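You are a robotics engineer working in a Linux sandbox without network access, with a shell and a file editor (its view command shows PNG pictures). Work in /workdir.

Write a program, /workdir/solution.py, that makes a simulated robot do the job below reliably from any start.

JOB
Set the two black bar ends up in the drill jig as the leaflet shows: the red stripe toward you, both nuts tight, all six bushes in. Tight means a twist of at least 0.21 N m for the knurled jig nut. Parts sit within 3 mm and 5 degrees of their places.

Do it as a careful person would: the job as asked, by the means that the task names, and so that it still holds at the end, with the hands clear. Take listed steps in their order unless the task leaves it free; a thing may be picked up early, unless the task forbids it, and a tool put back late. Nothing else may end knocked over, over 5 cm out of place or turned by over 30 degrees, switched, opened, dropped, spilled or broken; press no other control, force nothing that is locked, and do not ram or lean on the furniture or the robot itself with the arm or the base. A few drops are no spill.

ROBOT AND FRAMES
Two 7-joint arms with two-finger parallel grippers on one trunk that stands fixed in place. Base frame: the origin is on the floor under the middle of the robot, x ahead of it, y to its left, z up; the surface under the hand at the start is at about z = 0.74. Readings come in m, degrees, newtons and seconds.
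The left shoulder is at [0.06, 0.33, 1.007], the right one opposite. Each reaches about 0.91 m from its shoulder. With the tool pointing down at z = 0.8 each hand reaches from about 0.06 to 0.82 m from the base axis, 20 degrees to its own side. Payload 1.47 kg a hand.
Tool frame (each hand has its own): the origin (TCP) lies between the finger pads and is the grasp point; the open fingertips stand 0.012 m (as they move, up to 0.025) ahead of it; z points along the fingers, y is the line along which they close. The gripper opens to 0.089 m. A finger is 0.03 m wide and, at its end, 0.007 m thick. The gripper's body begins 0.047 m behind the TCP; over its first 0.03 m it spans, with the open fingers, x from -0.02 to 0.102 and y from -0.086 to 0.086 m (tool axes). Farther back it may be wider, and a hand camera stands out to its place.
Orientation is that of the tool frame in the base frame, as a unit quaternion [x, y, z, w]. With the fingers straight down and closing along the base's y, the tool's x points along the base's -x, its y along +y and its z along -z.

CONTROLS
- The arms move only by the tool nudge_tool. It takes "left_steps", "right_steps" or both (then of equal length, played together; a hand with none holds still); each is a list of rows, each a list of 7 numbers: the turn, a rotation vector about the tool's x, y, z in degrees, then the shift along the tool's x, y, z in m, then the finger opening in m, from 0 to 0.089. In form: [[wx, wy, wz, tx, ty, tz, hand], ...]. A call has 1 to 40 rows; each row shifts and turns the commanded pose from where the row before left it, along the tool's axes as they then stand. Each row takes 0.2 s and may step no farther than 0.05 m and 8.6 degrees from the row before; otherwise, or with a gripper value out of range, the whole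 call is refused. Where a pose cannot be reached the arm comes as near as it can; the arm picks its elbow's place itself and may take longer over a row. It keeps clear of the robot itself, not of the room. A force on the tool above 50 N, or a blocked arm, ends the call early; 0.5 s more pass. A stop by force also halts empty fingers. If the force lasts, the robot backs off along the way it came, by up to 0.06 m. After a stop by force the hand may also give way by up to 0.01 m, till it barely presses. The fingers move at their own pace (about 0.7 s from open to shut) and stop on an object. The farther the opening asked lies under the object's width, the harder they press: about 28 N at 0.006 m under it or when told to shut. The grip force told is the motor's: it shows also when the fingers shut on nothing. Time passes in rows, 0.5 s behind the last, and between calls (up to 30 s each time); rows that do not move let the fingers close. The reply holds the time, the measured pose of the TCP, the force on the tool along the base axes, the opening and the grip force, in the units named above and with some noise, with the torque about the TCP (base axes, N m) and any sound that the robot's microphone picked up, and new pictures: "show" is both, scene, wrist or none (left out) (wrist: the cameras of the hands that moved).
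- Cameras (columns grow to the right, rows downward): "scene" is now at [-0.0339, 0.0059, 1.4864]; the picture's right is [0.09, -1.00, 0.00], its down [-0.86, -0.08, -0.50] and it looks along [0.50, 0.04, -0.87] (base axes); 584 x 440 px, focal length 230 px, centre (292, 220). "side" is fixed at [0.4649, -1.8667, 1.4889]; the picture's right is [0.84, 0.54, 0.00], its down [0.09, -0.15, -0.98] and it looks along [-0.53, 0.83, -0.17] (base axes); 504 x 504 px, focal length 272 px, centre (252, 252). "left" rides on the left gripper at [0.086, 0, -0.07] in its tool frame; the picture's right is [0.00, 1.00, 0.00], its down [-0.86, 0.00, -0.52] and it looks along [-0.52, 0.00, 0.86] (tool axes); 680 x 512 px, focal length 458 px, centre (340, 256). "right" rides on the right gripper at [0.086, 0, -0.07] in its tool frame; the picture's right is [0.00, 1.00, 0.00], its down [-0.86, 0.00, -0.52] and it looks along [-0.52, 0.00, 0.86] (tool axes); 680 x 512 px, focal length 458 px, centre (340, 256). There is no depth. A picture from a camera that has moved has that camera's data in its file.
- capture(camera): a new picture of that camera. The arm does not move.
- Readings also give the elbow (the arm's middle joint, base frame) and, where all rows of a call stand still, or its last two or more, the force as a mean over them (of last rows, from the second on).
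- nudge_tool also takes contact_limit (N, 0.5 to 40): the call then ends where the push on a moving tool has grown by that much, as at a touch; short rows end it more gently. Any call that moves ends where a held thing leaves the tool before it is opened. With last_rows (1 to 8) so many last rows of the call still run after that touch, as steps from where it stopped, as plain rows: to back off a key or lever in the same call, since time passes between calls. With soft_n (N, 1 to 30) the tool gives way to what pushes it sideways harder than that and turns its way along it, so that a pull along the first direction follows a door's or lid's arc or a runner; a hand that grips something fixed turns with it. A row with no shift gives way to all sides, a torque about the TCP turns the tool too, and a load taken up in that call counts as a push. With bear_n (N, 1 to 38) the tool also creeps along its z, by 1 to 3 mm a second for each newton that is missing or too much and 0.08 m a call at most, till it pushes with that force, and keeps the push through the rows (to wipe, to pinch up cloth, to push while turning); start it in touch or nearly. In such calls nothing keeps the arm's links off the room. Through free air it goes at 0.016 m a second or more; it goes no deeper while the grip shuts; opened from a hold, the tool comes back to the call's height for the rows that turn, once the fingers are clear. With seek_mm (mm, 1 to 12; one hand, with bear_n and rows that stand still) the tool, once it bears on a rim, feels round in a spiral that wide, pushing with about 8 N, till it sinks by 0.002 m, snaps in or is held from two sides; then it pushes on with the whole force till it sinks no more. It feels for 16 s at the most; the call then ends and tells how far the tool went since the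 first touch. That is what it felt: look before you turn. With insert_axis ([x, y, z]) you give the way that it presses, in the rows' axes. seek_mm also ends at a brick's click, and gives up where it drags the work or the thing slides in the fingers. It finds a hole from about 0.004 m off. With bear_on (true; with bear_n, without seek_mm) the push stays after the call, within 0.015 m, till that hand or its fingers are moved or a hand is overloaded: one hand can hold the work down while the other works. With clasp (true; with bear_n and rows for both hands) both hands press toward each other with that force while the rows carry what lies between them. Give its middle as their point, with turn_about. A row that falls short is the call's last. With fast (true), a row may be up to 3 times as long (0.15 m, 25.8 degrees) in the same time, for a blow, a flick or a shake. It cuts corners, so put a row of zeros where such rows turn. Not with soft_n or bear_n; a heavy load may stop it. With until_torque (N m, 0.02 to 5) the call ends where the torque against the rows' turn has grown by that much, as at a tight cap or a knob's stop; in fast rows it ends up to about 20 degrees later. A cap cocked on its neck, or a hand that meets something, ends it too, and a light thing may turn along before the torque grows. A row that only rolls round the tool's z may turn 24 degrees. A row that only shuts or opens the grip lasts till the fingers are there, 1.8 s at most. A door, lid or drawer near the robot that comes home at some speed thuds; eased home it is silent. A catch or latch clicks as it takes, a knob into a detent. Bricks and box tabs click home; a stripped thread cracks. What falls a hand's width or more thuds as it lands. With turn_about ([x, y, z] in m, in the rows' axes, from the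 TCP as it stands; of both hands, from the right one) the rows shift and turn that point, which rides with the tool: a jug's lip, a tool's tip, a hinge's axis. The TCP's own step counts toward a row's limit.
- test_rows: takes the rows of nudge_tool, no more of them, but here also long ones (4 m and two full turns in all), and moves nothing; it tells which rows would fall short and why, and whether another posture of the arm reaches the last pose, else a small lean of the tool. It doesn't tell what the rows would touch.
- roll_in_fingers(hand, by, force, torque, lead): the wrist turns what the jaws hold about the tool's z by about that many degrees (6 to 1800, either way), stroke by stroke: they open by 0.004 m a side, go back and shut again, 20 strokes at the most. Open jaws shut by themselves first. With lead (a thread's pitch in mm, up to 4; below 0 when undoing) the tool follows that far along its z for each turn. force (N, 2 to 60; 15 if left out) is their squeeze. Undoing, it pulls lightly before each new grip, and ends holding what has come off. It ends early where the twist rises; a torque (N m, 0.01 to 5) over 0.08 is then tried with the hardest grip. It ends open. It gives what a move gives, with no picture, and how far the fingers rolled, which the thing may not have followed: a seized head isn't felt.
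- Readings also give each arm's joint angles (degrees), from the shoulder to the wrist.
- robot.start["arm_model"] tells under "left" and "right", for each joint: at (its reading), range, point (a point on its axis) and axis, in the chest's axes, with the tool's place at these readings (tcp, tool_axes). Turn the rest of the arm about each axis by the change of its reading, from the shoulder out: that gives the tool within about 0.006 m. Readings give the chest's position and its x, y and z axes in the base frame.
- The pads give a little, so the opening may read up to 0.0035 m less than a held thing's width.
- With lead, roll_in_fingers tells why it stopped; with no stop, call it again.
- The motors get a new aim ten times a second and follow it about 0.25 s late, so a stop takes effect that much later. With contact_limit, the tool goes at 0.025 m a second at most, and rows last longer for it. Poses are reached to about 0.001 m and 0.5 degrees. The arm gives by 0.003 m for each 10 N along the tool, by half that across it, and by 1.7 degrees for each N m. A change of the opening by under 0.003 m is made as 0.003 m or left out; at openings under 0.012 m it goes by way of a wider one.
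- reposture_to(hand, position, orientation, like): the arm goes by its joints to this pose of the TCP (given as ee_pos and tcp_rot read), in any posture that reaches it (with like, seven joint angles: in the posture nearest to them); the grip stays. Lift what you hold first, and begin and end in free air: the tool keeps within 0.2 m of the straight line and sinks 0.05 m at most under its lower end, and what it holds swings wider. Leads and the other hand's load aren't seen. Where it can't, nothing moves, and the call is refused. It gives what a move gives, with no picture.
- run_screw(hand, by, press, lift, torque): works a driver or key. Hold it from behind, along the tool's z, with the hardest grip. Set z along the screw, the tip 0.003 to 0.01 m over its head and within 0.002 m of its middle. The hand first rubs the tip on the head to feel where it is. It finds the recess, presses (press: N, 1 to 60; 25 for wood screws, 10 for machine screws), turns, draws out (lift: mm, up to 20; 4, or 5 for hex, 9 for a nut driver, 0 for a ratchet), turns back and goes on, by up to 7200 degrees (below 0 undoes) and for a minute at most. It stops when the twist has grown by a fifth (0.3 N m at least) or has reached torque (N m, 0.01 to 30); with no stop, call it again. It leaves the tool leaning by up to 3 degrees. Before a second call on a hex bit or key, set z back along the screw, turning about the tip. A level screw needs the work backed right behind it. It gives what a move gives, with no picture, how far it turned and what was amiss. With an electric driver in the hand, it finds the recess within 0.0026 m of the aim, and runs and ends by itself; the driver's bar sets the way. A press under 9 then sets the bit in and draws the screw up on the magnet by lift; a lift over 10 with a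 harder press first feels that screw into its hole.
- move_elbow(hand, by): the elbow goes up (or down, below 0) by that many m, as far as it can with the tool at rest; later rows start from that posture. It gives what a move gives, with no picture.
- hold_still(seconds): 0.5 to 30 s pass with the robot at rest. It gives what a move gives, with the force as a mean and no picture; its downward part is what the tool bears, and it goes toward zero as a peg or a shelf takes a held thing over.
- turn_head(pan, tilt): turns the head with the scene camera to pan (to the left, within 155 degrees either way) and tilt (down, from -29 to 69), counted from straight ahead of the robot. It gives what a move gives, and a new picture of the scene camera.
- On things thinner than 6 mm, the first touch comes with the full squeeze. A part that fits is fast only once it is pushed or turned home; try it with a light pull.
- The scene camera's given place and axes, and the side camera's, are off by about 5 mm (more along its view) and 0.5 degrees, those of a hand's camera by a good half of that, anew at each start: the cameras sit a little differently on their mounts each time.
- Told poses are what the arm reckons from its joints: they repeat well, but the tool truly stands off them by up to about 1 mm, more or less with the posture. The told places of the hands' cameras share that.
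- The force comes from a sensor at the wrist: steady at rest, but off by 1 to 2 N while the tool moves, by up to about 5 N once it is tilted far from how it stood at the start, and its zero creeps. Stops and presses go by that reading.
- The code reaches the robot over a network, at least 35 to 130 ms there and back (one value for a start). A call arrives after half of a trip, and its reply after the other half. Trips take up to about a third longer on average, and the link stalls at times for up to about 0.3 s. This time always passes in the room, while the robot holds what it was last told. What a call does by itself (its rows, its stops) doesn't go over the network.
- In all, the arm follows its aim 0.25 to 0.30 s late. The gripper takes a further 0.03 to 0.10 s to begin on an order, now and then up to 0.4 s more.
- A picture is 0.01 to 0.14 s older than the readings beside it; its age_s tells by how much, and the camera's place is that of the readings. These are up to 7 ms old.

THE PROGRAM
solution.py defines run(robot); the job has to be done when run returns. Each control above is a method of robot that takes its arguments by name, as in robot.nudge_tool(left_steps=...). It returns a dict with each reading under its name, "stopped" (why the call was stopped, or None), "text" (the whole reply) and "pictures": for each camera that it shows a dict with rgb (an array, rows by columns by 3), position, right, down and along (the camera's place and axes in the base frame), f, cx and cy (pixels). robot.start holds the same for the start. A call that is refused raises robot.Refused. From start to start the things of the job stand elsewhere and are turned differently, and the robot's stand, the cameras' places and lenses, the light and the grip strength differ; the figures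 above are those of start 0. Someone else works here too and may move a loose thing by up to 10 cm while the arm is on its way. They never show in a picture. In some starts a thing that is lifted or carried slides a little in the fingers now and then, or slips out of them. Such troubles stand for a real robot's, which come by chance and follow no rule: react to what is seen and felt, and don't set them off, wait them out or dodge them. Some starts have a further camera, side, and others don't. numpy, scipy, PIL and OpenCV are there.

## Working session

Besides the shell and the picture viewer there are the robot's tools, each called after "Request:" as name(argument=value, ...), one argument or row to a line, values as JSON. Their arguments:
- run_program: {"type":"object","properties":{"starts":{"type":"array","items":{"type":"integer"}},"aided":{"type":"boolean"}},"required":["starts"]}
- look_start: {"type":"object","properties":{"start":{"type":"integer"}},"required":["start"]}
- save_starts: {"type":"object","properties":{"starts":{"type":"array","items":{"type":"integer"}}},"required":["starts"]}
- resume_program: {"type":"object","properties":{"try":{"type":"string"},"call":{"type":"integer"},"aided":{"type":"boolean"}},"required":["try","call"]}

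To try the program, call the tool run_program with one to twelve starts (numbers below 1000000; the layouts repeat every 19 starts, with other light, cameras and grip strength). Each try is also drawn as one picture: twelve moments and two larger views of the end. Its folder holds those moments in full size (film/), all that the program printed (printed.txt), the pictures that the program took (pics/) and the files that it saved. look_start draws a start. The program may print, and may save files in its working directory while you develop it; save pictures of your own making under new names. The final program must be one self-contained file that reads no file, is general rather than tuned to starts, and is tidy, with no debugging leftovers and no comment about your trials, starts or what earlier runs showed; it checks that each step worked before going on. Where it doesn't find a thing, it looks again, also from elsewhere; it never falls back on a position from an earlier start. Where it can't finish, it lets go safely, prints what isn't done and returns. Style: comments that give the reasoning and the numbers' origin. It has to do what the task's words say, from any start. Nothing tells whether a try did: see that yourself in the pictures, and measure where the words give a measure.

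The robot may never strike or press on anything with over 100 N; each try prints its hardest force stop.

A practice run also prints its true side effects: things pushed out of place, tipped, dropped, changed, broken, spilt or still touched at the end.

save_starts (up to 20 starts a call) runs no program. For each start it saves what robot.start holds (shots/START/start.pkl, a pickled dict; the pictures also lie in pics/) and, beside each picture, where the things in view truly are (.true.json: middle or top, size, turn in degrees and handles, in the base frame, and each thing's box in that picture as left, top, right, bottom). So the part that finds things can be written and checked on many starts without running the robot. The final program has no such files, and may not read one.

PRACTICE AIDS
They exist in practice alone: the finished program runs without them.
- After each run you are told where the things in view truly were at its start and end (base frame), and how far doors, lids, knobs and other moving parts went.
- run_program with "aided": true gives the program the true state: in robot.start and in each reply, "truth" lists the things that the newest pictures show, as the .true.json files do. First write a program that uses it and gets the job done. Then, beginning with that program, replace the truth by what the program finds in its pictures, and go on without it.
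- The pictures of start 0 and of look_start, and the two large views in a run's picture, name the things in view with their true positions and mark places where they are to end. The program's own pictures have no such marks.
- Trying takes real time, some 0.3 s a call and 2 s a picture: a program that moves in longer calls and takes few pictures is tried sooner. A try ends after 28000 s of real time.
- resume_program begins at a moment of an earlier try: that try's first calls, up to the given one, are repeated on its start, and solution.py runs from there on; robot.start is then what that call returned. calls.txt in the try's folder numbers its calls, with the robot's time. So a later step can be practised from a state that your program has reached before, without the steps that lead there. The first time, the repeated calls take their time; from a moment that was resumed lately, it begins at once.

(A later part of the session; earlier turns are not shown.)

```bash
cd /workdir && cat src/p1_arm.py src/p2_shapes.py
```

```text
# ---------------------------------------------------------------------- arms

def tip_length(opening):
    """How far the fingertips stand ahead of the TCP: they swing on 55 mm links."""
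    return np.sqrt(0.055 ** 2 - (opening / 2 - 0.009) ** 2) - 0.030


def hand_balls(opening):
    """Balls (x, y, z, radius in the tool frame) that enclose the hand."""
    half, tip = opening / 2, tip_length(opening)
    balls = [(-0.042, 0, -0.100, 0.028), (0.088, 0, -0.075, 0.024)]     # back box, camera
    for side in (1, -1):
        balls += [(0, side * (half + 0.004), tip - 0.014, 0.017),       # finger
                  (0, side * (half + 0.026), tip - 0.068, 0.025),       # knuckle
                  (0, side * 0.022, -0.075, 0.036), (0, side * 0.012, -0.125, 0.043)]
    return np.array(balls)


class Arm:
    """One arm's kinematics, for many postures at a time (angles in radians)."""

    # The third joint's angle sets where the elbow is; these are the ones tried.
    SWIVELS = np.radians([0, 20, -20, 40, -40, 60, -60, 80, -80])

    def __init__(self, start, hand):
        model = start["arm_model"][hand]
        chest, origin = np.array(start["chest axes"]).T, np.array(start["chest position"])
        self.zero = np.radians(model["at"])
        self.limits = np.radians(model["range"])
        self.points = np.array(model["point"]) @ chest.T + origin
        self.axes = unit(np.array(model["axis"]) @ chest.T)
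        self.shoulder = self.points[1]
        self.tool = np.eye(4)
        self.tool[:3, :3] = Rotation.from_matrix(chest @ np.array(model["tool_axes"]).T).as_matrix()
        self.tool[:3, 3] = chest @ model["tcp"] + origin

    def forward(self, angles):
        """The tool's poses, and a point on and the direction of each joint's axis."""
        frames = np.tile(np.eye(4), (len(angles), 1, 1))
        points, axes = [], []
        for joint, (point, axis) in enumerate(zip(self.points, self.axes)):
            points.append(frames[:, :3, :3] @ point + frames[:, :3, 3])
            axes.append(frames[:, :3, :3] @ axis)
            cross = np.cross(np.eye(3), axis)
            by = (angles[:, joint] - self.zero[joint])[:, None, None]
            step = np.tile(np.eye(4), (len(angles), 1, 1))
            step[:, :3, :3] += np.sin(by) * cross + (1 - np.cos(by)) * (cross @ cross)
            step[:, :3, 3] = point - step[:, :3, :3] @ point
            frames = frames @ step
        return frames @ self.tool, np.stack(points, 1), np.stack(axes, 1)

    def postures(self, goals):
        """Angles [goal, swivel, joint] that reach the goals, and which of them do."""
        shape = (len(goals), len(self.SWIVELS))
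        goals = np.repeat(np.array(goals), shape[1], axis=0)
        away = goals[:, :2, 3] - self.shoulder[:2]
        angles = np.tile(np.radians([0.0, 15, 0, 100, 0, 65, 0]), (len(goals), 1))
        angles[:, 2] = np.tile(self.SWIVELS, shape[0])
        angles[:, 0] = self.axes[0, 2] * np.arctan2(away[:, 1], away[:, 0]) - angles[:, 2]
        for count in range(30):
            tools, points, axes = self.forward(angles)
            turn = Rotation.from_matrix(goals[:, :3, :3] @ tools[:, :3, :3].transpose(0, 2, 1))
            miss = np.hstack([goals[:, :3, 3] - tools[:, :3, 3], 0.3 * turn.as_rotvec()])
            if count == 0:              # the wrist alone takes up the yaw
                angles[:, 6] = (turn.as_rotvec() * axes[:, 6]).sum(1)
                continue
            moves = np.concatenate([np.cross(axes, tools[:, None, :3, 3] - points), 0.3 * axes], 2)
            moves[:, 2] = 0
            square = moves.transpose(0, 2, 1) @ moves + 1e-4 * np.eye(6)
            step = (moves @ np.linalg.solve(square, miss[..., None]))[..., 0]
            angles += step * np.minimum(1, 0.4 / (np.abs(step).max(1, keepdims=True) + 1e-12))
        angles = (angles + np.pi) % (2 * np.pi) - np.pi
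        # Stay 3 degrees off the stops, so that fine moves remain possible, and
        # keep the elbow bent: near the stretched arm (under 30 degrees) it is clumsy.
        spare = np.minimum(angles - self.limits[:, 0], self.limits[:, 1] - angles).min(1)
        good = (np.abs(miss).max(1) < 2e-4) & (spare > np.radians(3)) & (angles[:, 3] > np.radians(30))
        return angles.reshape(*shape, 7), good.reshape(shape)

    def balls(self, angles, carried):
        """Centres [posture, ball, 3] and radii of the arm and of balls on the tool."""
        tools, points, axes = self.forward(angles)
        shoulder, upper, elbow, wrist, flange = (points[:, i] for i in (1, 2, 3, 4, 6))
        along = axes[:, 4] * np.sign(((wrist - elbow) * axes[:, 4]).sum(1))[:, None]
        corner = wrist - 0.3425 * along             # where the forearm's axis begins
        head = flange - 0.097 * tools[:, :3, 2]     # the top of the last joint
        # The links bulge out sideways at the joints, each to one side of the arm.
        links = [(shoulder, 0.09), (0.7 * shoulder + 0.3 * upper + 0.06 * axes[:, 1], 0.065),
                 (0.3 * shoulder + 0.7 * upper, 0.06), (elbow - 0.03 * axes[:, 3], 0.06),
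                 (elbow + 0.07 * axes[:, 3], 0.06), (corner + 0.06 * axes[:, 3], 0.06),
                 (corner + 0.09 * along, 0.065), (corner + 0.18 * along, 0.055),
                 (wrist - 0.07 * along - 0.055 * axes[:, 5], 0.055),
                 (wrist - 0.06 * axes[:, 5], 0.055), (wrist + 0.012 * axes[:, 5], 0.052),
                 (head + 0.008 * axes[:, 5], 0.052), (flange - 0.03 * tools[:, :3, 2], 0.046)]
        on_tool = carried[:, :3] @ tools[:, :3, :3].transpose(0, 2, 1) + tools[:, None, :3, 3]
        centres = np.concatenate([np.stack([c for c, _ in links], 1), on_tool], 1)
        return centres, np.concatenate([[r for _, r in links], carried[:, 3]])
# -------------------------------------------------------------------- shapes

class Shape:
    """A rigid thing, given in mm: convex solids, and the edges that show in pictures."""

    def __init__(self):
        self.solids, self.rods = [], []
        self.points = self.tangents = self.facing = np.zeros((0, 3))

    def solid(self, corners):
        corners = np.array(corners, float) * MM
        self.solids.append((corners, np.unique(ConvexHull(corners).equations.round(7), axis=0)))
        return self

    def box(self, xs, ys, zs):
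        return self.solid([(x, y, z) for x in xs for y in ys for z in zs])

    def rod(self, start, end, radius, outline=True):
        """A cylinder; its outline is an edge that depends on where it is seen from."""
        start, end = np.array(start, float), np.array(end, float)
        ring = radius * self._circle(end - start, 20)
        if outline:
            self.rods.append((start * MM, end * MM, radius * MM))
        return self.solid(np.vstack([start + ring, end + ring]))

    def post(self, low, high, radius, outline=True):
        return self.rod((0, 0, low), (0, 0, high), radius, outline)

    def rim(self, centre, radius, axis=UP, side=0):
        """A round edge; with side (1 or -1) it counts only when seen from that way along its axis."""
        axis = unit(np.array(axis, float))
        ring = self._circle(axis, int(16 + 2.5 * radius))
        return self._edge((centre + radius * ring) * MM, np.cross(axis, ring), side * axis)

    def line(self, *corners):
        """Straight edges from corner to corner."""
        corners = np.array(corners, float)
        for start, end in zip(corners, corners[1:]):
            count = int(2 * np.sqrt(np.linalg.norm(end - start)))
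            points = start + np.outer((np.arange(count) + 1) / (count + 1), end - start)
            self._edge(points * MM, np.tile(unit(end - start), (count, 1)))
        return self

    def rectangle(self, xs, ys, z):
        return self.line(*[(xs[i], ys[j], z) for i, j in ((0, 0), (1, 0), (1, 1), (0, 1), (0, 0))])

    def _edge(self, points, tangents, facing=(0, 0, 0)):
        self.points = np.vstack([self.points, points])
        self.tangents = np.vstack([self.tangents, tangents])
        self.facing = np.vstack([self.facing, np.tile(facing, (len(points), 1))])
        return self

    @staticmethod
    def _circle(axis, count):
        first = unit(np.cross(axis, (0.0, 1.0, 0.0)))
        angles = np.linspace(0, 2 * np.pi, count, endpoint=False)
        return np.outer(np.cos(angles), first) + np.outer(np.sin(angles), np.cross(unit(axis), first))

    def outside(self, points):
        """How far points lie outside of the solids (less than that off a corner; below 0 inside)."""
        return np.min([(planes[:, :3] @ points.T + planes[:, 3:]).max(0) for _, planes in self.solids], axis=0)

    @cached_property
    def corners(self):
        return np.vstack([corners for corners, _ in self.solids])

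    @cached_property
    def skin(self):
        """Points about 2.5 mm apart all over the solids, to keep the fingers clear of."""
        points = []
        for corners, _ in self.solids:
            for a, b, c in corners[ConvexHull(corners).simplices]:
                count = int(max(np.linalg.norm(v) for v in (b - a, c - a, c - b)) / (2.5 * MM)) + 2
                u, v = (grid.ravel() for grid in np.meshgrid(*[np.linspace(0, 1, count)] * 2))
                inside = u + v < 1.001
                points.append(a + np.outer(u[inside], b - a) + np.outer(v[inside], c - a))
        points = np.vstack(points)
        return points[np.unique((points / (2 * MM)).round(), axis=0, return_index=True)[1]]

    def edges(self, eye):
        """Points on the edges that are seen from eye, and the edges' directions there."""
        faced = ((eye - self.points) * self.facing).sum(1) >= 0
        points, tangents = [self.points[faced]], [self.tangents[faced]]
        for start, end, radius in self.rods:
            axis = unit(end - start)
            toward = eye - start - axis * ((eye - start) @ axis)
            slant = radius / np.linalg.norm(toward)
            if slant < 0.5:             # else it is seen end on
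                count = int(2 * np.sqrt(np.linalg.norm(end - start) / MM))
                spine = start + np.outer((np.arange(count) + 1) / (count + 1), end - start)
                beside = np.sqrt(1 - slant ** 2) * np.cross(axis, unit(toward))
                points += [spine + radius * (slant * unit(toward) + side * beside) for side in (1, -1)]
                tangents += [np.tile(axis, (2 * count, 1))]
        points, tangents = np.vstack(points), np.vstack(tangents)
        seen = ~self.hides(points, eye, -0.25 * MM)
        return points[seen], tangents[seen]

    def hides(self, points, eye, grown):
        """Which lines of sight, from the points to eye, pass through the solids."""
        hidden = np.zeros(len(points), bool)
        for _, planes in self.solids:
            outside = points @ planes[:, :3].T + planes[:, 3] - grown
            rate = (eye - points) @ planes[:, :3].T
            cross = -outside / np.where(np.abs(rate) < 1e-12, 1e-12, rate)
            enter = np.where(rate < 0, cross, 0).max(1)
            leave = np.where(rate >= 0, cross, 1).min(1)
            hidden |= np.maximum(enter, 0) < np.minimum(leave, 1)
        return hidden


class Thing:
    """A shape, and where it is.  It goes along with its base: a thing it sits in, or a hand."""

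    def __init__(self, shape, frame, base=None):
        self.shape, self.base = shape, base
        self.frame = frame

    @property
    def frame(self):
        return self.place if self.base is None else self.base.frame @ self.place

    @frame.setter
    def frame(self, frame):
        self.place = frame if self.base is None else inverse(self.base.frame) @ frame

    def pass_to(self, base):
        frame, self.base = self.frame, base
        self.frame = frame

    @property
    def skin(self):
        return apply(self.frame, self.shape.skin)

    def hides(self, points, eye, grown):
        back = inverse(self.frame)
        return self.shape.hides(apply(back, points), apply(back, eye), grown)


def finger_shape(opening):
    """The fingers and their links, in the tool frame."""
    half, tip = opening / 2 / MM, tip_length(opening) / MM
    shape = Shape()
    for side in (1, -1):
        shape.box((-16, 16), (side * half, side * (half + 7)), (tip - 42, tip))
        shape.box((-8, 8), (side * half, side * (half + 13)), (tip - 42, tip - 10))
        shape.solid([(x, side * (half + y), tip - z) for x in (-15, 15)
                     for y, z in ((0, 38), (17, 38), (50, 62), (40, 80), (-8, 70))])
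    return shape


@cache
def hand_shape(opening):
    """The fingers with the gripper's body and the camera."""
    return (finger_shape(opening).box((-30, 30), (-53, 53), (-130, -47))
            .box((-57, -30), (-30, 30), (-118, -80)).box((30, 105), (-14, 14), (-110, -58)))


# The jig's frame lies in the middle of the base's top, x away from the robot.
# A part's frame lies in the middle of its underside.
JIG_TOP = BENCH + 20 * MM
HOLE_X, POCKET_X, LANE_Y = -37.5, 14.5, 35      # spigot hole and saddle pocket of a bar end
STUD_Y, STUD_TOP = 82, 71                       # the studs stand beside the pockets
BLOCK_TOP = BENCH + 21 * MM


def jig_shape():
    shape = Shape().box((-62.5, 62.5), (-100, 100), (-20, 0)).rectangle((-62.5, 62.5), (-100, 100), 0)
    for side in (1, -1):
        lane, stud = side * LANE_Y, side * STUD_Y
        shape.rim((HOLE_X, lane, 0), 6.2)
        shape.rectangle((POCKET_X - 15.5, POCKET_X + 15.5), (lane - 22.5, lane + 22.5), 0)
        shape.rod((POCKET_X, stud, 0), (POCKET_X, stud, STUD_TOP - 1), 4)
        shape.rim((POCKET_X, stud, STUD_TOP), 3)
    return shape


def plate_shape():
    shape = Shape().box((-28, 28), (-97, 97), (0, 12)).rectangle((-28, 28), (-97, 97), 12)
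    shape.line((-28, -20, 12), (-18, -20, 12), (-18, 20, 12), (-28, 20, 12))    # the red stripe
    for side in (1, -1):
        shape.rim((0, side * STUD_Y, 12), 4.5)
        for x, radius in ((-18, 6.2), (0, 5.2), (18, 4.2)):
            shape.rim((x, side * LANE_Y, 12), radius)
    return shape


def saddle_shape():
    """The groove runs along x."""
    shape = Shape()
    for side in (1, -1):
        section = [(0, 0), (side * 22, 0), (side * 22, 28), (side * 13.8, 28), (0, 13.8)]
        shape.solid([(x, y, z) for x in (-15, 15) for y, z in section])
        for x in (-15, 15):
            shape.line(*[(x, y, z) for y, z in section])
        for y, z in section[1:4]:
            shape.line((-15, y, z), (15, y, z))
    return shape


def bar_shape():
    """The frame lies under the clamp ring; the tube runs along x and bends up by 40 degrees."""
    shape = Shape().post(0, 24, 16.3).rim((0, 0, 24), 16.1).rim((0, 0, 24), 12)
    shape.box((-28, -15), (-8, 8), (3, 21))                                     # the clamp's lugs
    knee, rise = np.array([98.2, 0, 12.5]), np.array([0.76, 0, 0.65])
    shape.rod((17, 0, 12.5), knee - (12, 0, 0), 11).rod(knee + 10 * rise, knee + 44 * rise, 11)
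    shape.rod(knee - (12, 0, 0), knee + 10 * rise, 10.5, outline=False)
    return shape.rim(knee + 45.4 * rise, 9.8, rise)


def ring_shape(low, high, radius, bore, chamfer=0.5):
    """A bored cylinder.  An end shows by its flat face, or from behind by the chamfer's rim."""
    shape = Shape().post(low + chamfer, high - chamfer, radius).post(low, high, radius - chamfer, outline=False)
    for z, out in ((low, -1), (high, 1)):
        shape.rim((0, 0, z), radius - chamfer, side=out).rim((0, 0, z), bore, side=out)
        shape.rim((0, 0, z - out * chamfer), radius, side=-out)
    return shape


def nut_shape():
    return ring_shape(5, 17, 14.7, 5, chamfer=0.7).post(0, 5, 10, outline=False)


def bush_shape(radius, bore):
    """A head 11 mm tall on a pin as long, which is 2 mm less in radius and has a 1 mm chamfer."""
    shape = ring_shape(11, 22, radius, bore).post(1, 11, radius - 2).post(0, 1, radius - 3, outline=False)
    return shape.rim((0, 0, 1), radius - 2, side=1).rim((0, 0, 0), radius - 3, side=-1)


def spigot_shape():
    """A pin, a collar, and the post for the bar end's ring."""
    shape = Shape().post(0, 16, 6).post(16, 26, 15).post(26, 46, 11).post(46, 48, 9, outline=False)
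    return shape.rim((0, 0, 48), 9).rim((0, 0, 25.7), 14.8)


JIG = jig_shape()
BLOCK = Shape().box((-18, 18), (-220, 220), (-21, 0)).rectangle((-18, 18), (-220, 220), 0)
STRIPE = Shape().box((-28, -18), (-20, 20), (11, 12))       # in the plate's frame
```

```bash
cd /workdir && cat src/p3_view.py src/p4_fit.py; cat build.py d_log.py lib.py ed.py
```

```text
# ------------------------------------------------------------------ pictures

class Camera:
    """What is learnt about a hand's camera in the course of the job."""

    def __init__(self):
        self.mount = np.eye(4)      # its true pose in the frame that the robot tells for it
        self.wood = None            # the bench's colour in it


class View:
    """One picture of a hand's camera."""

    def __init__(self, picture, camera, tool, opening):
        self.camera, self.tool = camera, tool
        self.fingers = Thing(finger_shape(opening), tool)
        self.rgb = cv2.GaussianBlur(np.asarray(picture["rgb"], np.float32), (0, 0), 0.7)
        self.focal = picture["f"]
        self.centre = np.array([picture["cx"], picture["cy"]]) - 0.5    # of pixel centres
        self.told = np.eye(4)
        axes = np.array([picture[name] for name in ("right", "down", "along")]).T
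        self.told[:3, :3] = Rotation.from_matrix(axes).as_matrix()
        self.told[:3, 3] = picture["position"]

    @property
    def frame(self):
        return self.told @ self.camera.mount

    @property
    def eye(self):
        return self.frame[:3, 3]

    def project(self, points):
        """Pixels (column, row) and depths of points."""
        frame = self.frame
        local = (points - frame[:3, 3]) @ frame[:3, :3]
        depth = np.maximum(local[..., 2], 1e-3)
        return local[..., :2] / depth[..., None] * self.focal + self.centre, depth

    def ground(self, pixels, z):
        """Where the lines of sight through pixels meet the height z."""
        flat = (np.asarray(pixels, float) - self.centre) / self.focal
        rays = np.concatenate([flat, np.ones_like(flat[..., :1])], -1) @ self.frame[:3, :3].T
        return self.eye + rays * (z - self.eye[2]) / rays[..., 2:]

    def inside(self, pixels, border=3):
        return ((pixels >= border) & (pixels < np.array(self.rgb.shape[1::-1]) - 1 - border)).all(-1)

    def on_map(self, mask, z):
        """For each cell of the map, at the height z, how far it lies in a mask (0 to 1)."""
        frame = self.frame
        lens = np.array([[self.focal, 0, self.centre[0]], [0, self.focal, self.centre[1]], [0, 0, 1]])
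        plane = np.array([(0, CELL, 0), (CELL, 0, 0), MAP[0, 0] + UP * z - frame[:3, 3]]).T
        return cv2.warpPerspective(mask.astype(np.float32), lens @ frame[:3, :3].T @ plane, MAP.shape[1::-1],
                                   flags=cv2.INTER_LINEAR | cv2.WARP_INVERSE_MAP)

    def covered(self, things, grown=0):
        """The pixels that things cover."""
        mask = np.zeros(self.rgb.shape[:2], np.uint8)
        for thing in things:
            for corners, _ in thing.shape.solids:
                pixels = np.clip(self.project(apply(thing.frame, corners))[0], -2000, 2000)
                cv2.fillConvexPoly(mask, cv2.convexHull((pixels * 16).round().astype(np.int32)), 1, shift=4)
        return grow(mask, grown)

    @cached_property
    def clear(self):
        """The pixels that the hand's own fingers leave free (12 px: the mount may be off)."""
        return ~self.covered([self.fingers], 12)

    @cached_property
    def colour(self):
        """Per pixel log(R/G), log(G/B) and log brightness, less those of the bench.

        The two ratios stay the same in a shadow, and the bench takes out the
        camera's colour cast.  The bench is the commonest colour that is brownish.
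        """
        logs = np.log(cv2.GaussianBlur(self.rgb, (0, 0), 0.7) + 3)
        colour = np.dstack([logs[..., 0] - logs[..., 1], logs[..., 1] - logs[..., 2], logs.mean(2)])
        if self.camera.wood is None:
            free = colour[self.clear]
            counts, reds, yellows = np.histogram2d(free[:, 0], free[:, 1], 50, [[0.03, 0.53], [0.13, 0.63]])
            i, j = np.unravel_index(cv2.GaussianBlur(counts, (0, 0), 1.5).argmax(), counts.shape)
            wood = (np.abs(free[:, :2] - (reds[i], yellows[j])) < 0.05).all(1)
            self.camera.wood = np.median(free[wood], axis=0)
        return colour - self.camera.wood

    def mask(self, name):
        """The pixels of a colour.  The bench's own grain stays within 0.06 in both ratios."""
        red, yellow, bright = np.moveaxis(self.colour, 2, 0)
        grey = (yellow < -0.085) & (red > -0.26) & (red < 0.1)
        masks = {"any": lambda: True,
                 "bench": lambda: (np.abs(red) < 0.085) & (np.abs(yellow) < 0.085),
                 "green": lambda: red < -0.26,                          # the jig's base: -0.45
                 "red": lambda: (red > 0.3) & (yellow < 0.3),           # not orange or brass
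                 "brass": lambda: (yellow > 0.35) & (red < 0.5),
                 "beech": lambda: (yellow > 0.045) & (yellow < 0.25) & (np.abs(red) < 0.12),
                 "black": lambda: grey & (bright < 0.3),                # its gloss gets that bright
                 "metal": lambda: grey & (bright > -0.4)}               # and its shaded sides that dark
        return masks[name]() & self.clear


def grow(mask, by):
    """A mask grown by some pixels, or shrunk if that is negative."""
    disc = cv2.getStructuringElement(cv2.MORPH_ELLIPSE, (2 * abs(by) + 1,) * 2)
    return (cv2.dilate if by > 0 else cv2.erode)(mask.astype(np.uint8), disc) > 0


def blobs(mask, least):
    """The connected pieces of a mask that have at least so many pixels, the largest first."""
    count, labels, stats, _ = cv2.connectedComponentsWithStats(mask.astype(np.uint8))
    order = 1 + np.argsort(-stats[1:, cv2.CC_STAT_AREA])
    return [labels == i for i in order if stats[i, cv2.CC_STAT_AREA] >= least]


# A map of the bench, with a cell every 2 mm, over all that the arms can reach.
CELL = 2 * MM
MAP = np.stack(np.meshgrid(np.arange(0.1, 0.9, CELL), np.arange(-0.5, 0.7, CELL), [0.0],
                           indexing="ij"), -1)[:, :, 0]


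def chart(views, name, z):
    """The cells of the map that have a colour in any of the views, at the height z."""
    return np.any([view.on_map(view.mask(name), z) > 0.5 for view in views], axis=0)
# ------------------------------------------------------------------- fitting

def visible_edges(view, thing, others):
    """The points of a thing's edges that the picture shows, and the edges' directions."""
    points, tangents = thing.shape.edges(apply(inverse(thing.frame), view.eye))
    points, tangents = apply(thing.frame, points), tangents @ thing.frame[:3, :3].T
    seen = view.inside(view.project(points)[0])
    points, tangents = points[seen], tangents[seen]
    # Edges just beside something nearer would be mixed up with its outline.
    nearer = points + 3 * MM * unit(view.eye - points)
    seen = ~view.fingers.hides(points, view.eye, 0.5 * MM)
    for other in others:
        if other is not thing:
            seen &= ~other.hides(nearer, view.eye, 0.7 * MM)
    return points[seen], tangents[seen]


def match_edges(view, points, tangents, reach):
    """Looks across each edge, reach pixels to either side, for a step in colour.

    Gives the direction across, how far off the step lies, and whether there is one.
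    """
    pixels = view.project(points)[0]
    along = unit(view.project(points + 0.1 * MM * tangents)[0] - pixels)
    across = along[:, ::-1] * (-1, 1)
    steps = np.arange(-reach - 1, reach + 1.01, 0.5)
    profile = 0
    for aside in (-1, 0, 1):
        line = ((pixels + aside * along)[:, None] + across[:, None] * steps[:, None]).astype(np.float32)
        profile += cv2.remap(view.rgb, line[..., 0], line[..., 1], cv2.INTER_CUBIC,
                             borderMode=cv2.BORDER_REPLICATE) / 3
    slope = np.linalg.norm(profile[:, 2:] - profile[:, :-2], axis=2)
    before, here, after, steps = slope[:, :-2], slope[:, 1:-1], slope[:, 2:], steps[2:-2]
    # The pictures' grain gives slopes of up to 3 grey levels a pixel.
    peaks = (here >= before) & (here >= after) & (here > 3)
    best = np.where(peaks, np.sqrt(here) * np.exp(-(steps / reach) ** 2), 0).argmax(1)
    before, here, after = (values[np.arange(len(best)), best] for values in (before, here, after))
    offset = steps[best] + 0.25 * (before - after) / np.minimum(before - 2 * here + after, -1e-6)
    return across, np.clip(offset, -reach, reach), peaks.any(1)


def twist(amounts):
    """A pose from a shift and a rotation vector."""
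    out = shifted(np.eye(4), amounts[:3])
    out[:3, :3] = Rotation.from_rotvec(amounts[3:]).as_matrix()
    return out


def fit(thing, views, slack, others=(), pivot=None, reach=6, calibrate=False):
    """Moves a thing till its edges lie on those in the pictures; gives the share that do.

    slack tells how far off it may be along and about the axes of pivot (its
    own, if none is given), in mm and degrees.  With calibrate the mount of
    the pictures' camera is fitted too: it is off by some 3 mm and 0.3 degrees.
    """
    first, pivot = thing.frame, thing.frame if pivot is None else pivot
    units = np.repeat([MM, np.radians(1)], 3)
    spread = np.maximum(np.concatenate([slack * units, np.repeat([3, 0.3], 3) * units * calibrate]), 1e-9)
    camera, mount = views[0].camera, views[0].camera.mount
    amounts, share = np.zeros(12), 0.0
    for width in np.maximum(np.round(reach * 0.7 ** np.arange(8)), 2):
        rates, offsets, count = [], [], 0
        for view in views:
            points, tangents = visible_edges(view, thing, others)
            if len(points) == 0:
                continue
            across, offset, found = match_edges(view, points, tangents, width)
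            pixels, depth = view.project(points)
            inward = -(across * (pixels - view.centre)).sum(1, keepdims=True)
            pull = (np.hstack([across * view.focal, inward]) / depth[:, None]) @ view.frame[:3, :3].T
            rate = [sign * part @ frame[:3, :3]
                    for sign, frame in ((1, pivot @ twist(amounts[:6])), (-1, view.frame))
                    for part in (pull, np.cross(points - frame[:3, 3], pull))]
            rates.append(np.hstack(rate)[found] * spread)
            offsets.append(offset[found])
            count += len(points)
        if count < 12:
            return 0.0
        rates, offsets = np.vstack(rates), np.concatenate(offsets)
        step = np.zeros(12)
        for _ in range(4):              # least squares that give way to stray matches
            weights = 1 / (1 + ((offsets - rates @ step) / (width / 4)) ** 2)
            step = np.linalg.solve((rates.T * weights) @ rates + np.eye(12),
                                   (rates.T * weights) @ offsets - amounts / spread)
        amounts += step * spread
        share = np.sum(np.abs(offsets - rates @ step) < 0.8) / count
        thing.frame = pivot @ twist(amounts[:6]) @ inverse(pivot) @ first
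        if calibrate:
            camera.mount = mount @ twist(amounts[6:])
    return share


def refit(thing, starts, views, slack, others, **options):
    """Like fit, from each of several poses in turn, till one fits well; keeps the best."""
    best = (-1.0, None)
    for start in starts:
        thing.frame = start
        share = fit(thing, views, slack, others, **options)
        if share > best[0] + 0.03:
            best = share, thing.frame
        if share > 0.8:
            break
    share, thing.frame = best
    return share


def search(shape, colour, stances, views, known, area):
    """Places in an area of the map where a shape's outline fits a patch of colour, the best first.

    stances are poses that it may have, at any place but all at one height.  The
    pictures are laid on the map at that height; what known things cover there
    counts neither for nor against.
    """
    middles = [apply(stance, (shape.corners.min(0) + shape.corners.max(0)) / 2) for stance in stances]
    z = middles[0][2]
    half = int(np.linalg.norm(np.ptp(shape.corners, axis=0)) / 2 / CELL) + 12
    free = [view.clear & ~view.covered(known, 2) for view in views]
    seen = np.array([view.on_map(mask, z) for view, mask in zip(views, free)])
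    hits = np.array([view.on_map(mask & view.mask(colour), z) for view, mask in zip(views, free)])
    evidence = np.pad(2 * hits - seen, ((0, 0), (half, half), (half, half)))
    least = 0.3 * ConvexHull(apply(stances[0], shape.corners)[:, :2]).volume / CELL ** 2
    places = []
    for blob in blobs((hits.max(0) > 0.5) & area, least):
        left, top, width, height = cv2.boundingRect(blob.astype(np.uint8))
        centre = MAP[blob].mean(0) + UP * z
        shown = seen[:, blob].mean(1)
        best = (0.0, None)
        for stance, middle in zip(stances, middles):
            scores = np.zeros((height, width))
            for index in np.flatnonzero(shown > 0.1):
                eye = views[index].eye - centre
                outline = np.zeros((2 * half + 1,) * 2, np.uint8)
                for corners, _ in shape.solids:
                    rays = apply(stance, corners) - middle - eye
                    cells = (eye - rays * eye[2] / rays[:, 2:])[:, 1::-1] / CELL + half
                    cv2.fillConvexPoly(outline, cv2.convexHull((cells * 16).round().astype(np.int32)), 1, shift=4)
                inside, around = grow(outline, -1), grow(outline, 3) > outline
                pattern = (inside / inside.sum() - around / around.sum()).astype(np.float32)
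                window = evidence[index, top:top + height + 2 * half, left:left + width + 2 * half]
                scores += cv2.matchTemplate(window, pattern, cv2.TM_CCORR) / 2 / max(shown.sum(), 1)
            if scores.max() > best[0]:
                row, column = np.unravel_index(scores.argmax(), scores.shape)
                best = scores.max(), shifted(stance, MAP[top + row, left + column] - middle * (1, 1, 0))
        places.append(best)
    return [frame for score, frame in sorted(places, key=lambda place: -place[0]) if score > 0.25]


def agreement(thing, colour, views, known):
    """The share of a colour within a thing's outline, less its share just outside."""
    counts = np.zeros((2, 2))
    for view in views:
        outline = view.covered([thing])
        free = view.clear & ~view.covered([other for other in known if other is not thing], 2)
        mask = view.mask(colour)
        for row, region in enumerate((grow(outline, -1) & free, grow(outline, 6) & ~grow(outline, 2) & free)):
            counts[row] += np.sum(mask & region), np.sum(region)
    inside, around = counts[:, 0] / np.maximum(counts[:, 1], 30)
    return inside - around
import sys,glob,base64
args=[a for a in sys.argv[1:] if ':' not in a]
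parts=sorted(glob.glob('/workdir/src/p*.py'))+args
text='\n\n'.join(open(p).read().strip('\n')+'\n' for p in parts)
for a in sys.argv[1:]:
    if ':' in a:    # RUN:CALL embeds the saved state for resume_program
        d,c=a.split(':'); f=glob.glob(f'/workdir/runs/{d}*/state_{c}.z')[0]
        text+=f'\n_CALL={c}\n_STATE={base64.b64encode(open(f,"rb").read())!r}\n'
open('/workdir/solution.py','w').write(text)
# ---- development logging (not part of the final program)
import pickle as _pickle, sys as _sys, time as _time, io as _io, base64 as _b64, zlib as _zlib, builtins as _bi
_log=open('log.txt','w'); _views=[]; _fits=[]; _n=[0]; _robot=[None]
np.set_printoptions(precision=2,suppress=True,linewidth=200)
def note(*a): _bi.print(*a,file=_log,flush=True)
def print(*a): _bi.print(*a); note('!! ',*a)
def _six(T): return np.r_[T[:3,3]*1e3,Rotation.from_matrix(T[:3,:3]).as_rotvec(degrees=True)]
class _Spy:
    def __init__(s,robot): s._r=robot; s.start=robot.start; s.Refused=robot.Refused; s.job=None
    def __getattr__(s,control):
        def call(**k):
            name=k.get('hand') or ('left' if 'left_steps' in k else 'right')
            try: r=getattr(s._r,control)(**k)
            except s.Refused as e: note('   REFUSED',control,e); raise
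            _n[0]+=1
            rows=k.get(name+'_steps'); opts={a:b for a,b in k.items() if not a.endswith('_steps') and a not in('position','orientation','like','hand')}
            st=str(r['stopped'] or '').replace("the force on the tool changed by as much as was asked; the commanded pose now lies on the row's line, as far along as the tool got",'TOUCH')
            extra={a:b for a,b in r.items() if a not in('pictures','truth','text','stopped','time') and not a.startswith(('left_','right_','chest','head','stopped in')) and 'joints allow' not in a and b}
            note('   c%d %s %s%s %s t%.0f'%(_n[0],name[0],control[:5],len(rows) if rows else '',opts or '',r['time']),(np.array(r[name+'_ee_pos'])*1e3).round(1),'F',np.array(r[name+'_force']),'w%.1f'%(r[name+'_width']*1e3),'q3 %.0f'%r[name+'_joint angles'][2],'STOP '+st if st else '',extra or '')
            return r
        return call
_view=Hand.view
def _lview(self,reply):
    v=_view(self,reply); v.n=len(_views); _views.append((self.name,reply['pictures'][self.name],self.tool,float(self.read('width')),reply.get('truth'))); return v
Hand.view=_lview
_fit=fit
def _name(t): return t.kind.name if hasattr(t,'kind') else 'jig' if t.shape is JIG else 'block' if t.shape is BLOCK else '?'
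def fit(thing,views,slack,others=(),pivot=None,**k):
    F=thing.frame; q=_fit(thing,views,slack,others,pivot,**k); P=F if pivot is None else pivot
    who=_sys._getframe(1).f_code.co_name
    if who in('refit','expect'): who=_sys._getframe(2).f_code.co_name
    _fits.append(dict(who=who,name=_name(thing),views=[v.n for v in views],before=F,after=thing.frame,pivot=pivot,slack=slack,mount=views[0].camera.mount,others=[(_name(o),o.frame) for o in others if o is not thing],share=q,k=k))
    if who!='find': note('  f%d %s %s v%s share %.2f moved'%(len(_fits)-1,who,_name(thing),[v.n for v in views],q),_six(inverse(P)@thing.frame@inverse(F)@P),*(['agree %.2f'%agreement(thing,thing.kind.colour,views,others)] if who in('take','confirm') else []))
    return q
def _globals():
    G={k:v for k,v in globals().items() if isinstance(v,(Kind,Shape)) or (isinstance(v,type) and v.__module__==Job.__module__)}
    G.update({'step%d'%i:s for i,s in enumerate(STEPS)}); G.update({'shape '+s.kind.name:s.kind.shape for s in STEPS}); G['robot']=_robot[0]; return G
class _P(_pickle.Pickler):
    def __init__(s,f): super().__init__(f); s.ids={id(v):k for k,v in _globals().items()}
    def persistent_id(s,o): return s.ids.get(id(o))
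class _U(_pickle.Unpickler):
    def persistent_load(s,k): return _globals()[k]
def _wrap(cls,name):
    f=getattr(cls,name)
    def g(self,*a,**k):
        note('== %s'%name,*[str(x)+(str((x.frame[:3,3]*1e3).round(1)) if isinstance(x,Part) else '') for x in a if isinstance(x,(Part,Step))])
        if name=='carry_out':
            self.start_views=[]; b=_io.BytesIO(); _P(b).dump(self); open('state_%d.z'%_n[0],'wb').write(_zlib.compress(b.getvalue())); note('   state',_n[0])
        r=f(self,*a,**k)
        if name=='take_stock': note('   stock',[(str(p),(p.frame[:3,3]*1e3).round().astype(int).tolist()) for p in self.parts if p.base is None])
        return r
    setattr(cls,name,g)
for _m in ('carry_out','take','insert','put_down','take_stock','move_aside','free_hand'): _wrap(Job,_m)
_run=run
def run(robot):
    global Job
    robot=_robot[0]=_Spy(robot)
    if '_STATE' in globals():
        _n[0]=_CALL; job=_U(_io.BytesIO(_zlib.decompress(_b64.b64decode(_STATE)))).load(); job.left.readings.update(robot.start)
        _new=Job.__new__; _init=Job.__init__
        Job.__init__=lambda self,robot: self.__dict__.update(job.__dict__)
    try: _run(robot)
    finally: _pickle.dump(_views,open('views.pkl','wb')); _pickle.dump(_fits,open('fits.pkl','wb'))
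import glob,pickle,json,time,sys,os
for _f in sorted(glob.glob('/workdir/src/p*.py')): exec(compile(open(_f).read(),_f,'exec'))
from mont import mont
np.set_printoptions(precision=4,suppress=True,linewidth=170)
def tool_of(r,h):
    T=np.eye(4);T[:3,:3]=Rotation.from_quat(r[h+'_tcp_rot']).as_matrix();T[:3,3]=r[h+'_ee_pos'];return T
def start_views(i):
    st=pickle.load(open(f'/workdir/shots/{i}/start.pkl','rb'))
    return st,[View(st['pictures'][h],Camera(),tool_of(st,h),.089) for h in HANDS]
def bgr(v,g=.75): return (255*(np.clip(v.rgb,0,255)/255)**g).astype(np.uint8)[:,:,::-1].copy()
class Fake:
    """kinematic stand-in: reposture only"""
    class Refused(Exception): pass
    def __init__(s,i):
        s.start=pickle.load(open(f'/workdir/shots/{i}/start.pkl','rb')); s.state={k:v for k,v in s.start.items() if k!='pictures'}; s.n=0
    def reposture_to(s,hand,position,orientation,like):
        s.n+=1; s.state.update({hand+'_ee_pos':position,hand+'_tcp_rot':orientation,hand+'_joint angles':like,'stopped':None}); return dict(s.state)
def fake(i):
    robot=Fake(i); readings=dict(robot.start)
    L,R=hands=[Hand(robot,n,readings) for n in HANDS]
    views=[h.view(robot.start) for h in hands]
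    room=Room(views); L.other,R.other=R,L; L.room=R.room=room
    return robot,L,R,room,views
def load_views(path):
    raw=pickle.load(open(path,'rb')); cams={h:Camera() for h in HANDS}
    V=[View(p,cams[h],T,w) for h,p,T,w,_ in raw]
    truth={}
    for r in raw:
        for t in r[4] or []: truth[(t['name'],tuple(t['centre']))]=t
    return V,list(truth.values()),[r[0] for r in raw]
def mask_im(v):
    im=np.zeros(v.rgb.shape,np.uint8); im[v.mask('bench')]=(40,70,100); im[v.mask('beech')]=(0,200,200); im[v.mask('green')]=(0,160,0); im[v.mask('red')]=(0,0,255); im[v.mask('brass')]=(0,140,255)
    b,m=v.mask('black'),v.mask('metal'); im[b]=(255,0,0); im[m]=(255,255,255); im[b&m]=(255,150,150); return im
def overlay(v,things,others=(),z=1,crop=None,pad=30,g=.65):
    im=cv2.resize(bgr(v,g),None,fx=z,fy=z,interpolation=cv2.INTER_CUBIC); U=[]
    for t in things:
        P,_=visible_edges(v,t,others); uv=v.project(P)[0]; U.append(uv)
        for u,w in (uv+.5)*z-.5: cv2.circle(im,(int(round(u)),int(round(w))),1 if z>1 else 0,(0,255,0),-1)
    if crop and len(np.vstack(U)):
        U=np.vstack(U); lo=np.maximum(U.min(0)-pad,0).astype(int)*z; hi=(U.max(0)+pad).astype(int)*z; im=im[lo[1]:hi[1],lo[0]:hi[0]]
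    return im
def note(*a): pass
def job_for(d):
    i=int(d.split('start')[1].split('_')[0])%19; V,T,H=load_views(d+'/views.pkl')
    job=Job(Fake(i)); job.right.park(); job.room=job.left.room=job.right.room=Room(V[:2]); job.room.survey(V[:6])
    job.jig=Thing(JIG,search(JIG,'green',[pose(z=JIG_TOP,yaw=a) for a in range(-20,21,2)],V[2:6],[],job.room.area)[0])
    fit(job.jig,V[6:10],(10,10,0,0,0,2),reach=14,calibrate=True); job.take_stock(V[2:6]); job.left.travel(tool_pose(.45,.1,.94,180))
    return job,V,T
def map_im(job,z=1):
    im=np.zeros(job.room.area.shape+(3,),np.uint8); im[job.room.area]=(60,100,150)
    def put(P,c):
        ij=((P-MAP[0,0])[:,:2]/CELL).round().astype(int); k=(ij>=0).all(1)&(ij<im.shape[:2]).all(1); im[ij[k,0],ij[k,1]]=c if np.ndim(c)<2 else c[k]
    for th in job.known: put(th.skin,255)
    put(job.room.leaflets.data,(0,160,0))
    h=(job.strays[:,2]-BENCH)/.075; put(job.strays,np.c_[255*(1-h),0*h,255*h].astype(np.uint8))
    return cv2.resize(im[::-1,::-1].copy(),None,fx=z,fy=z,interpolation=cv2.INTER_NEAREST)
class Run:
    def __init__(s,d):
        s.d=d=glob.glob(f'/workdir/runs/{d}*')[0] if '/' not in d else d
        s.raw=pickle.load(open(d+'/views.pkl','rb')); s.fits=pickle.load(open(d+'/fits.pkl','rb')); s.cams={h:Camera() for h in HANDS}; s.cache={}
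        s.v(0).colour; s.v(1).colour
        for f in s.fits: s.cams[s.raw[f['views'][0]][0]].mount=f['mount']
    def v(s,n):
        if n not in s.cache: h,p,T,w,_=s.raw[n]; s.cache[n]=View(p,s.cams[h],T,w)
        return s.cache[n]
    def thing(s,name,F):
        K={s.kind.name:s.kind for s in STEPS}
        return Part(K[name],F) if name in K else Thing({'jig':JIG,'block':BLOCK}[name],F)
    def fit(s,i,which='after'):
        f=s.fits[i]; return s.thing(f['name'],f[which]),[s.v(n) for n in f['views']],[s.thing(*o) for o in f['others']]
    def show(s,i,z=3,crop=True,pad=25):
        t,V,O=s.fit(i); return overlay(V[-1],[t],O,z,crop,pad)
def sub(p,a,b):
    p='/workdir/src/'+p if '/' not in p else p
    s=open(p).read(); assert s.count(a)==1,(p,a,s.count(a)); open(p,'w').write(s.replace(a,b))
def cut(p,a,b,new):
    p='/workdir/src/'+p if '/' not in p else p
    s=open(p).read(); i=s.index(a); j=s.index(b,i) if b else len(s); open(p,'w').write(s[:i]+new+s[j:])
```

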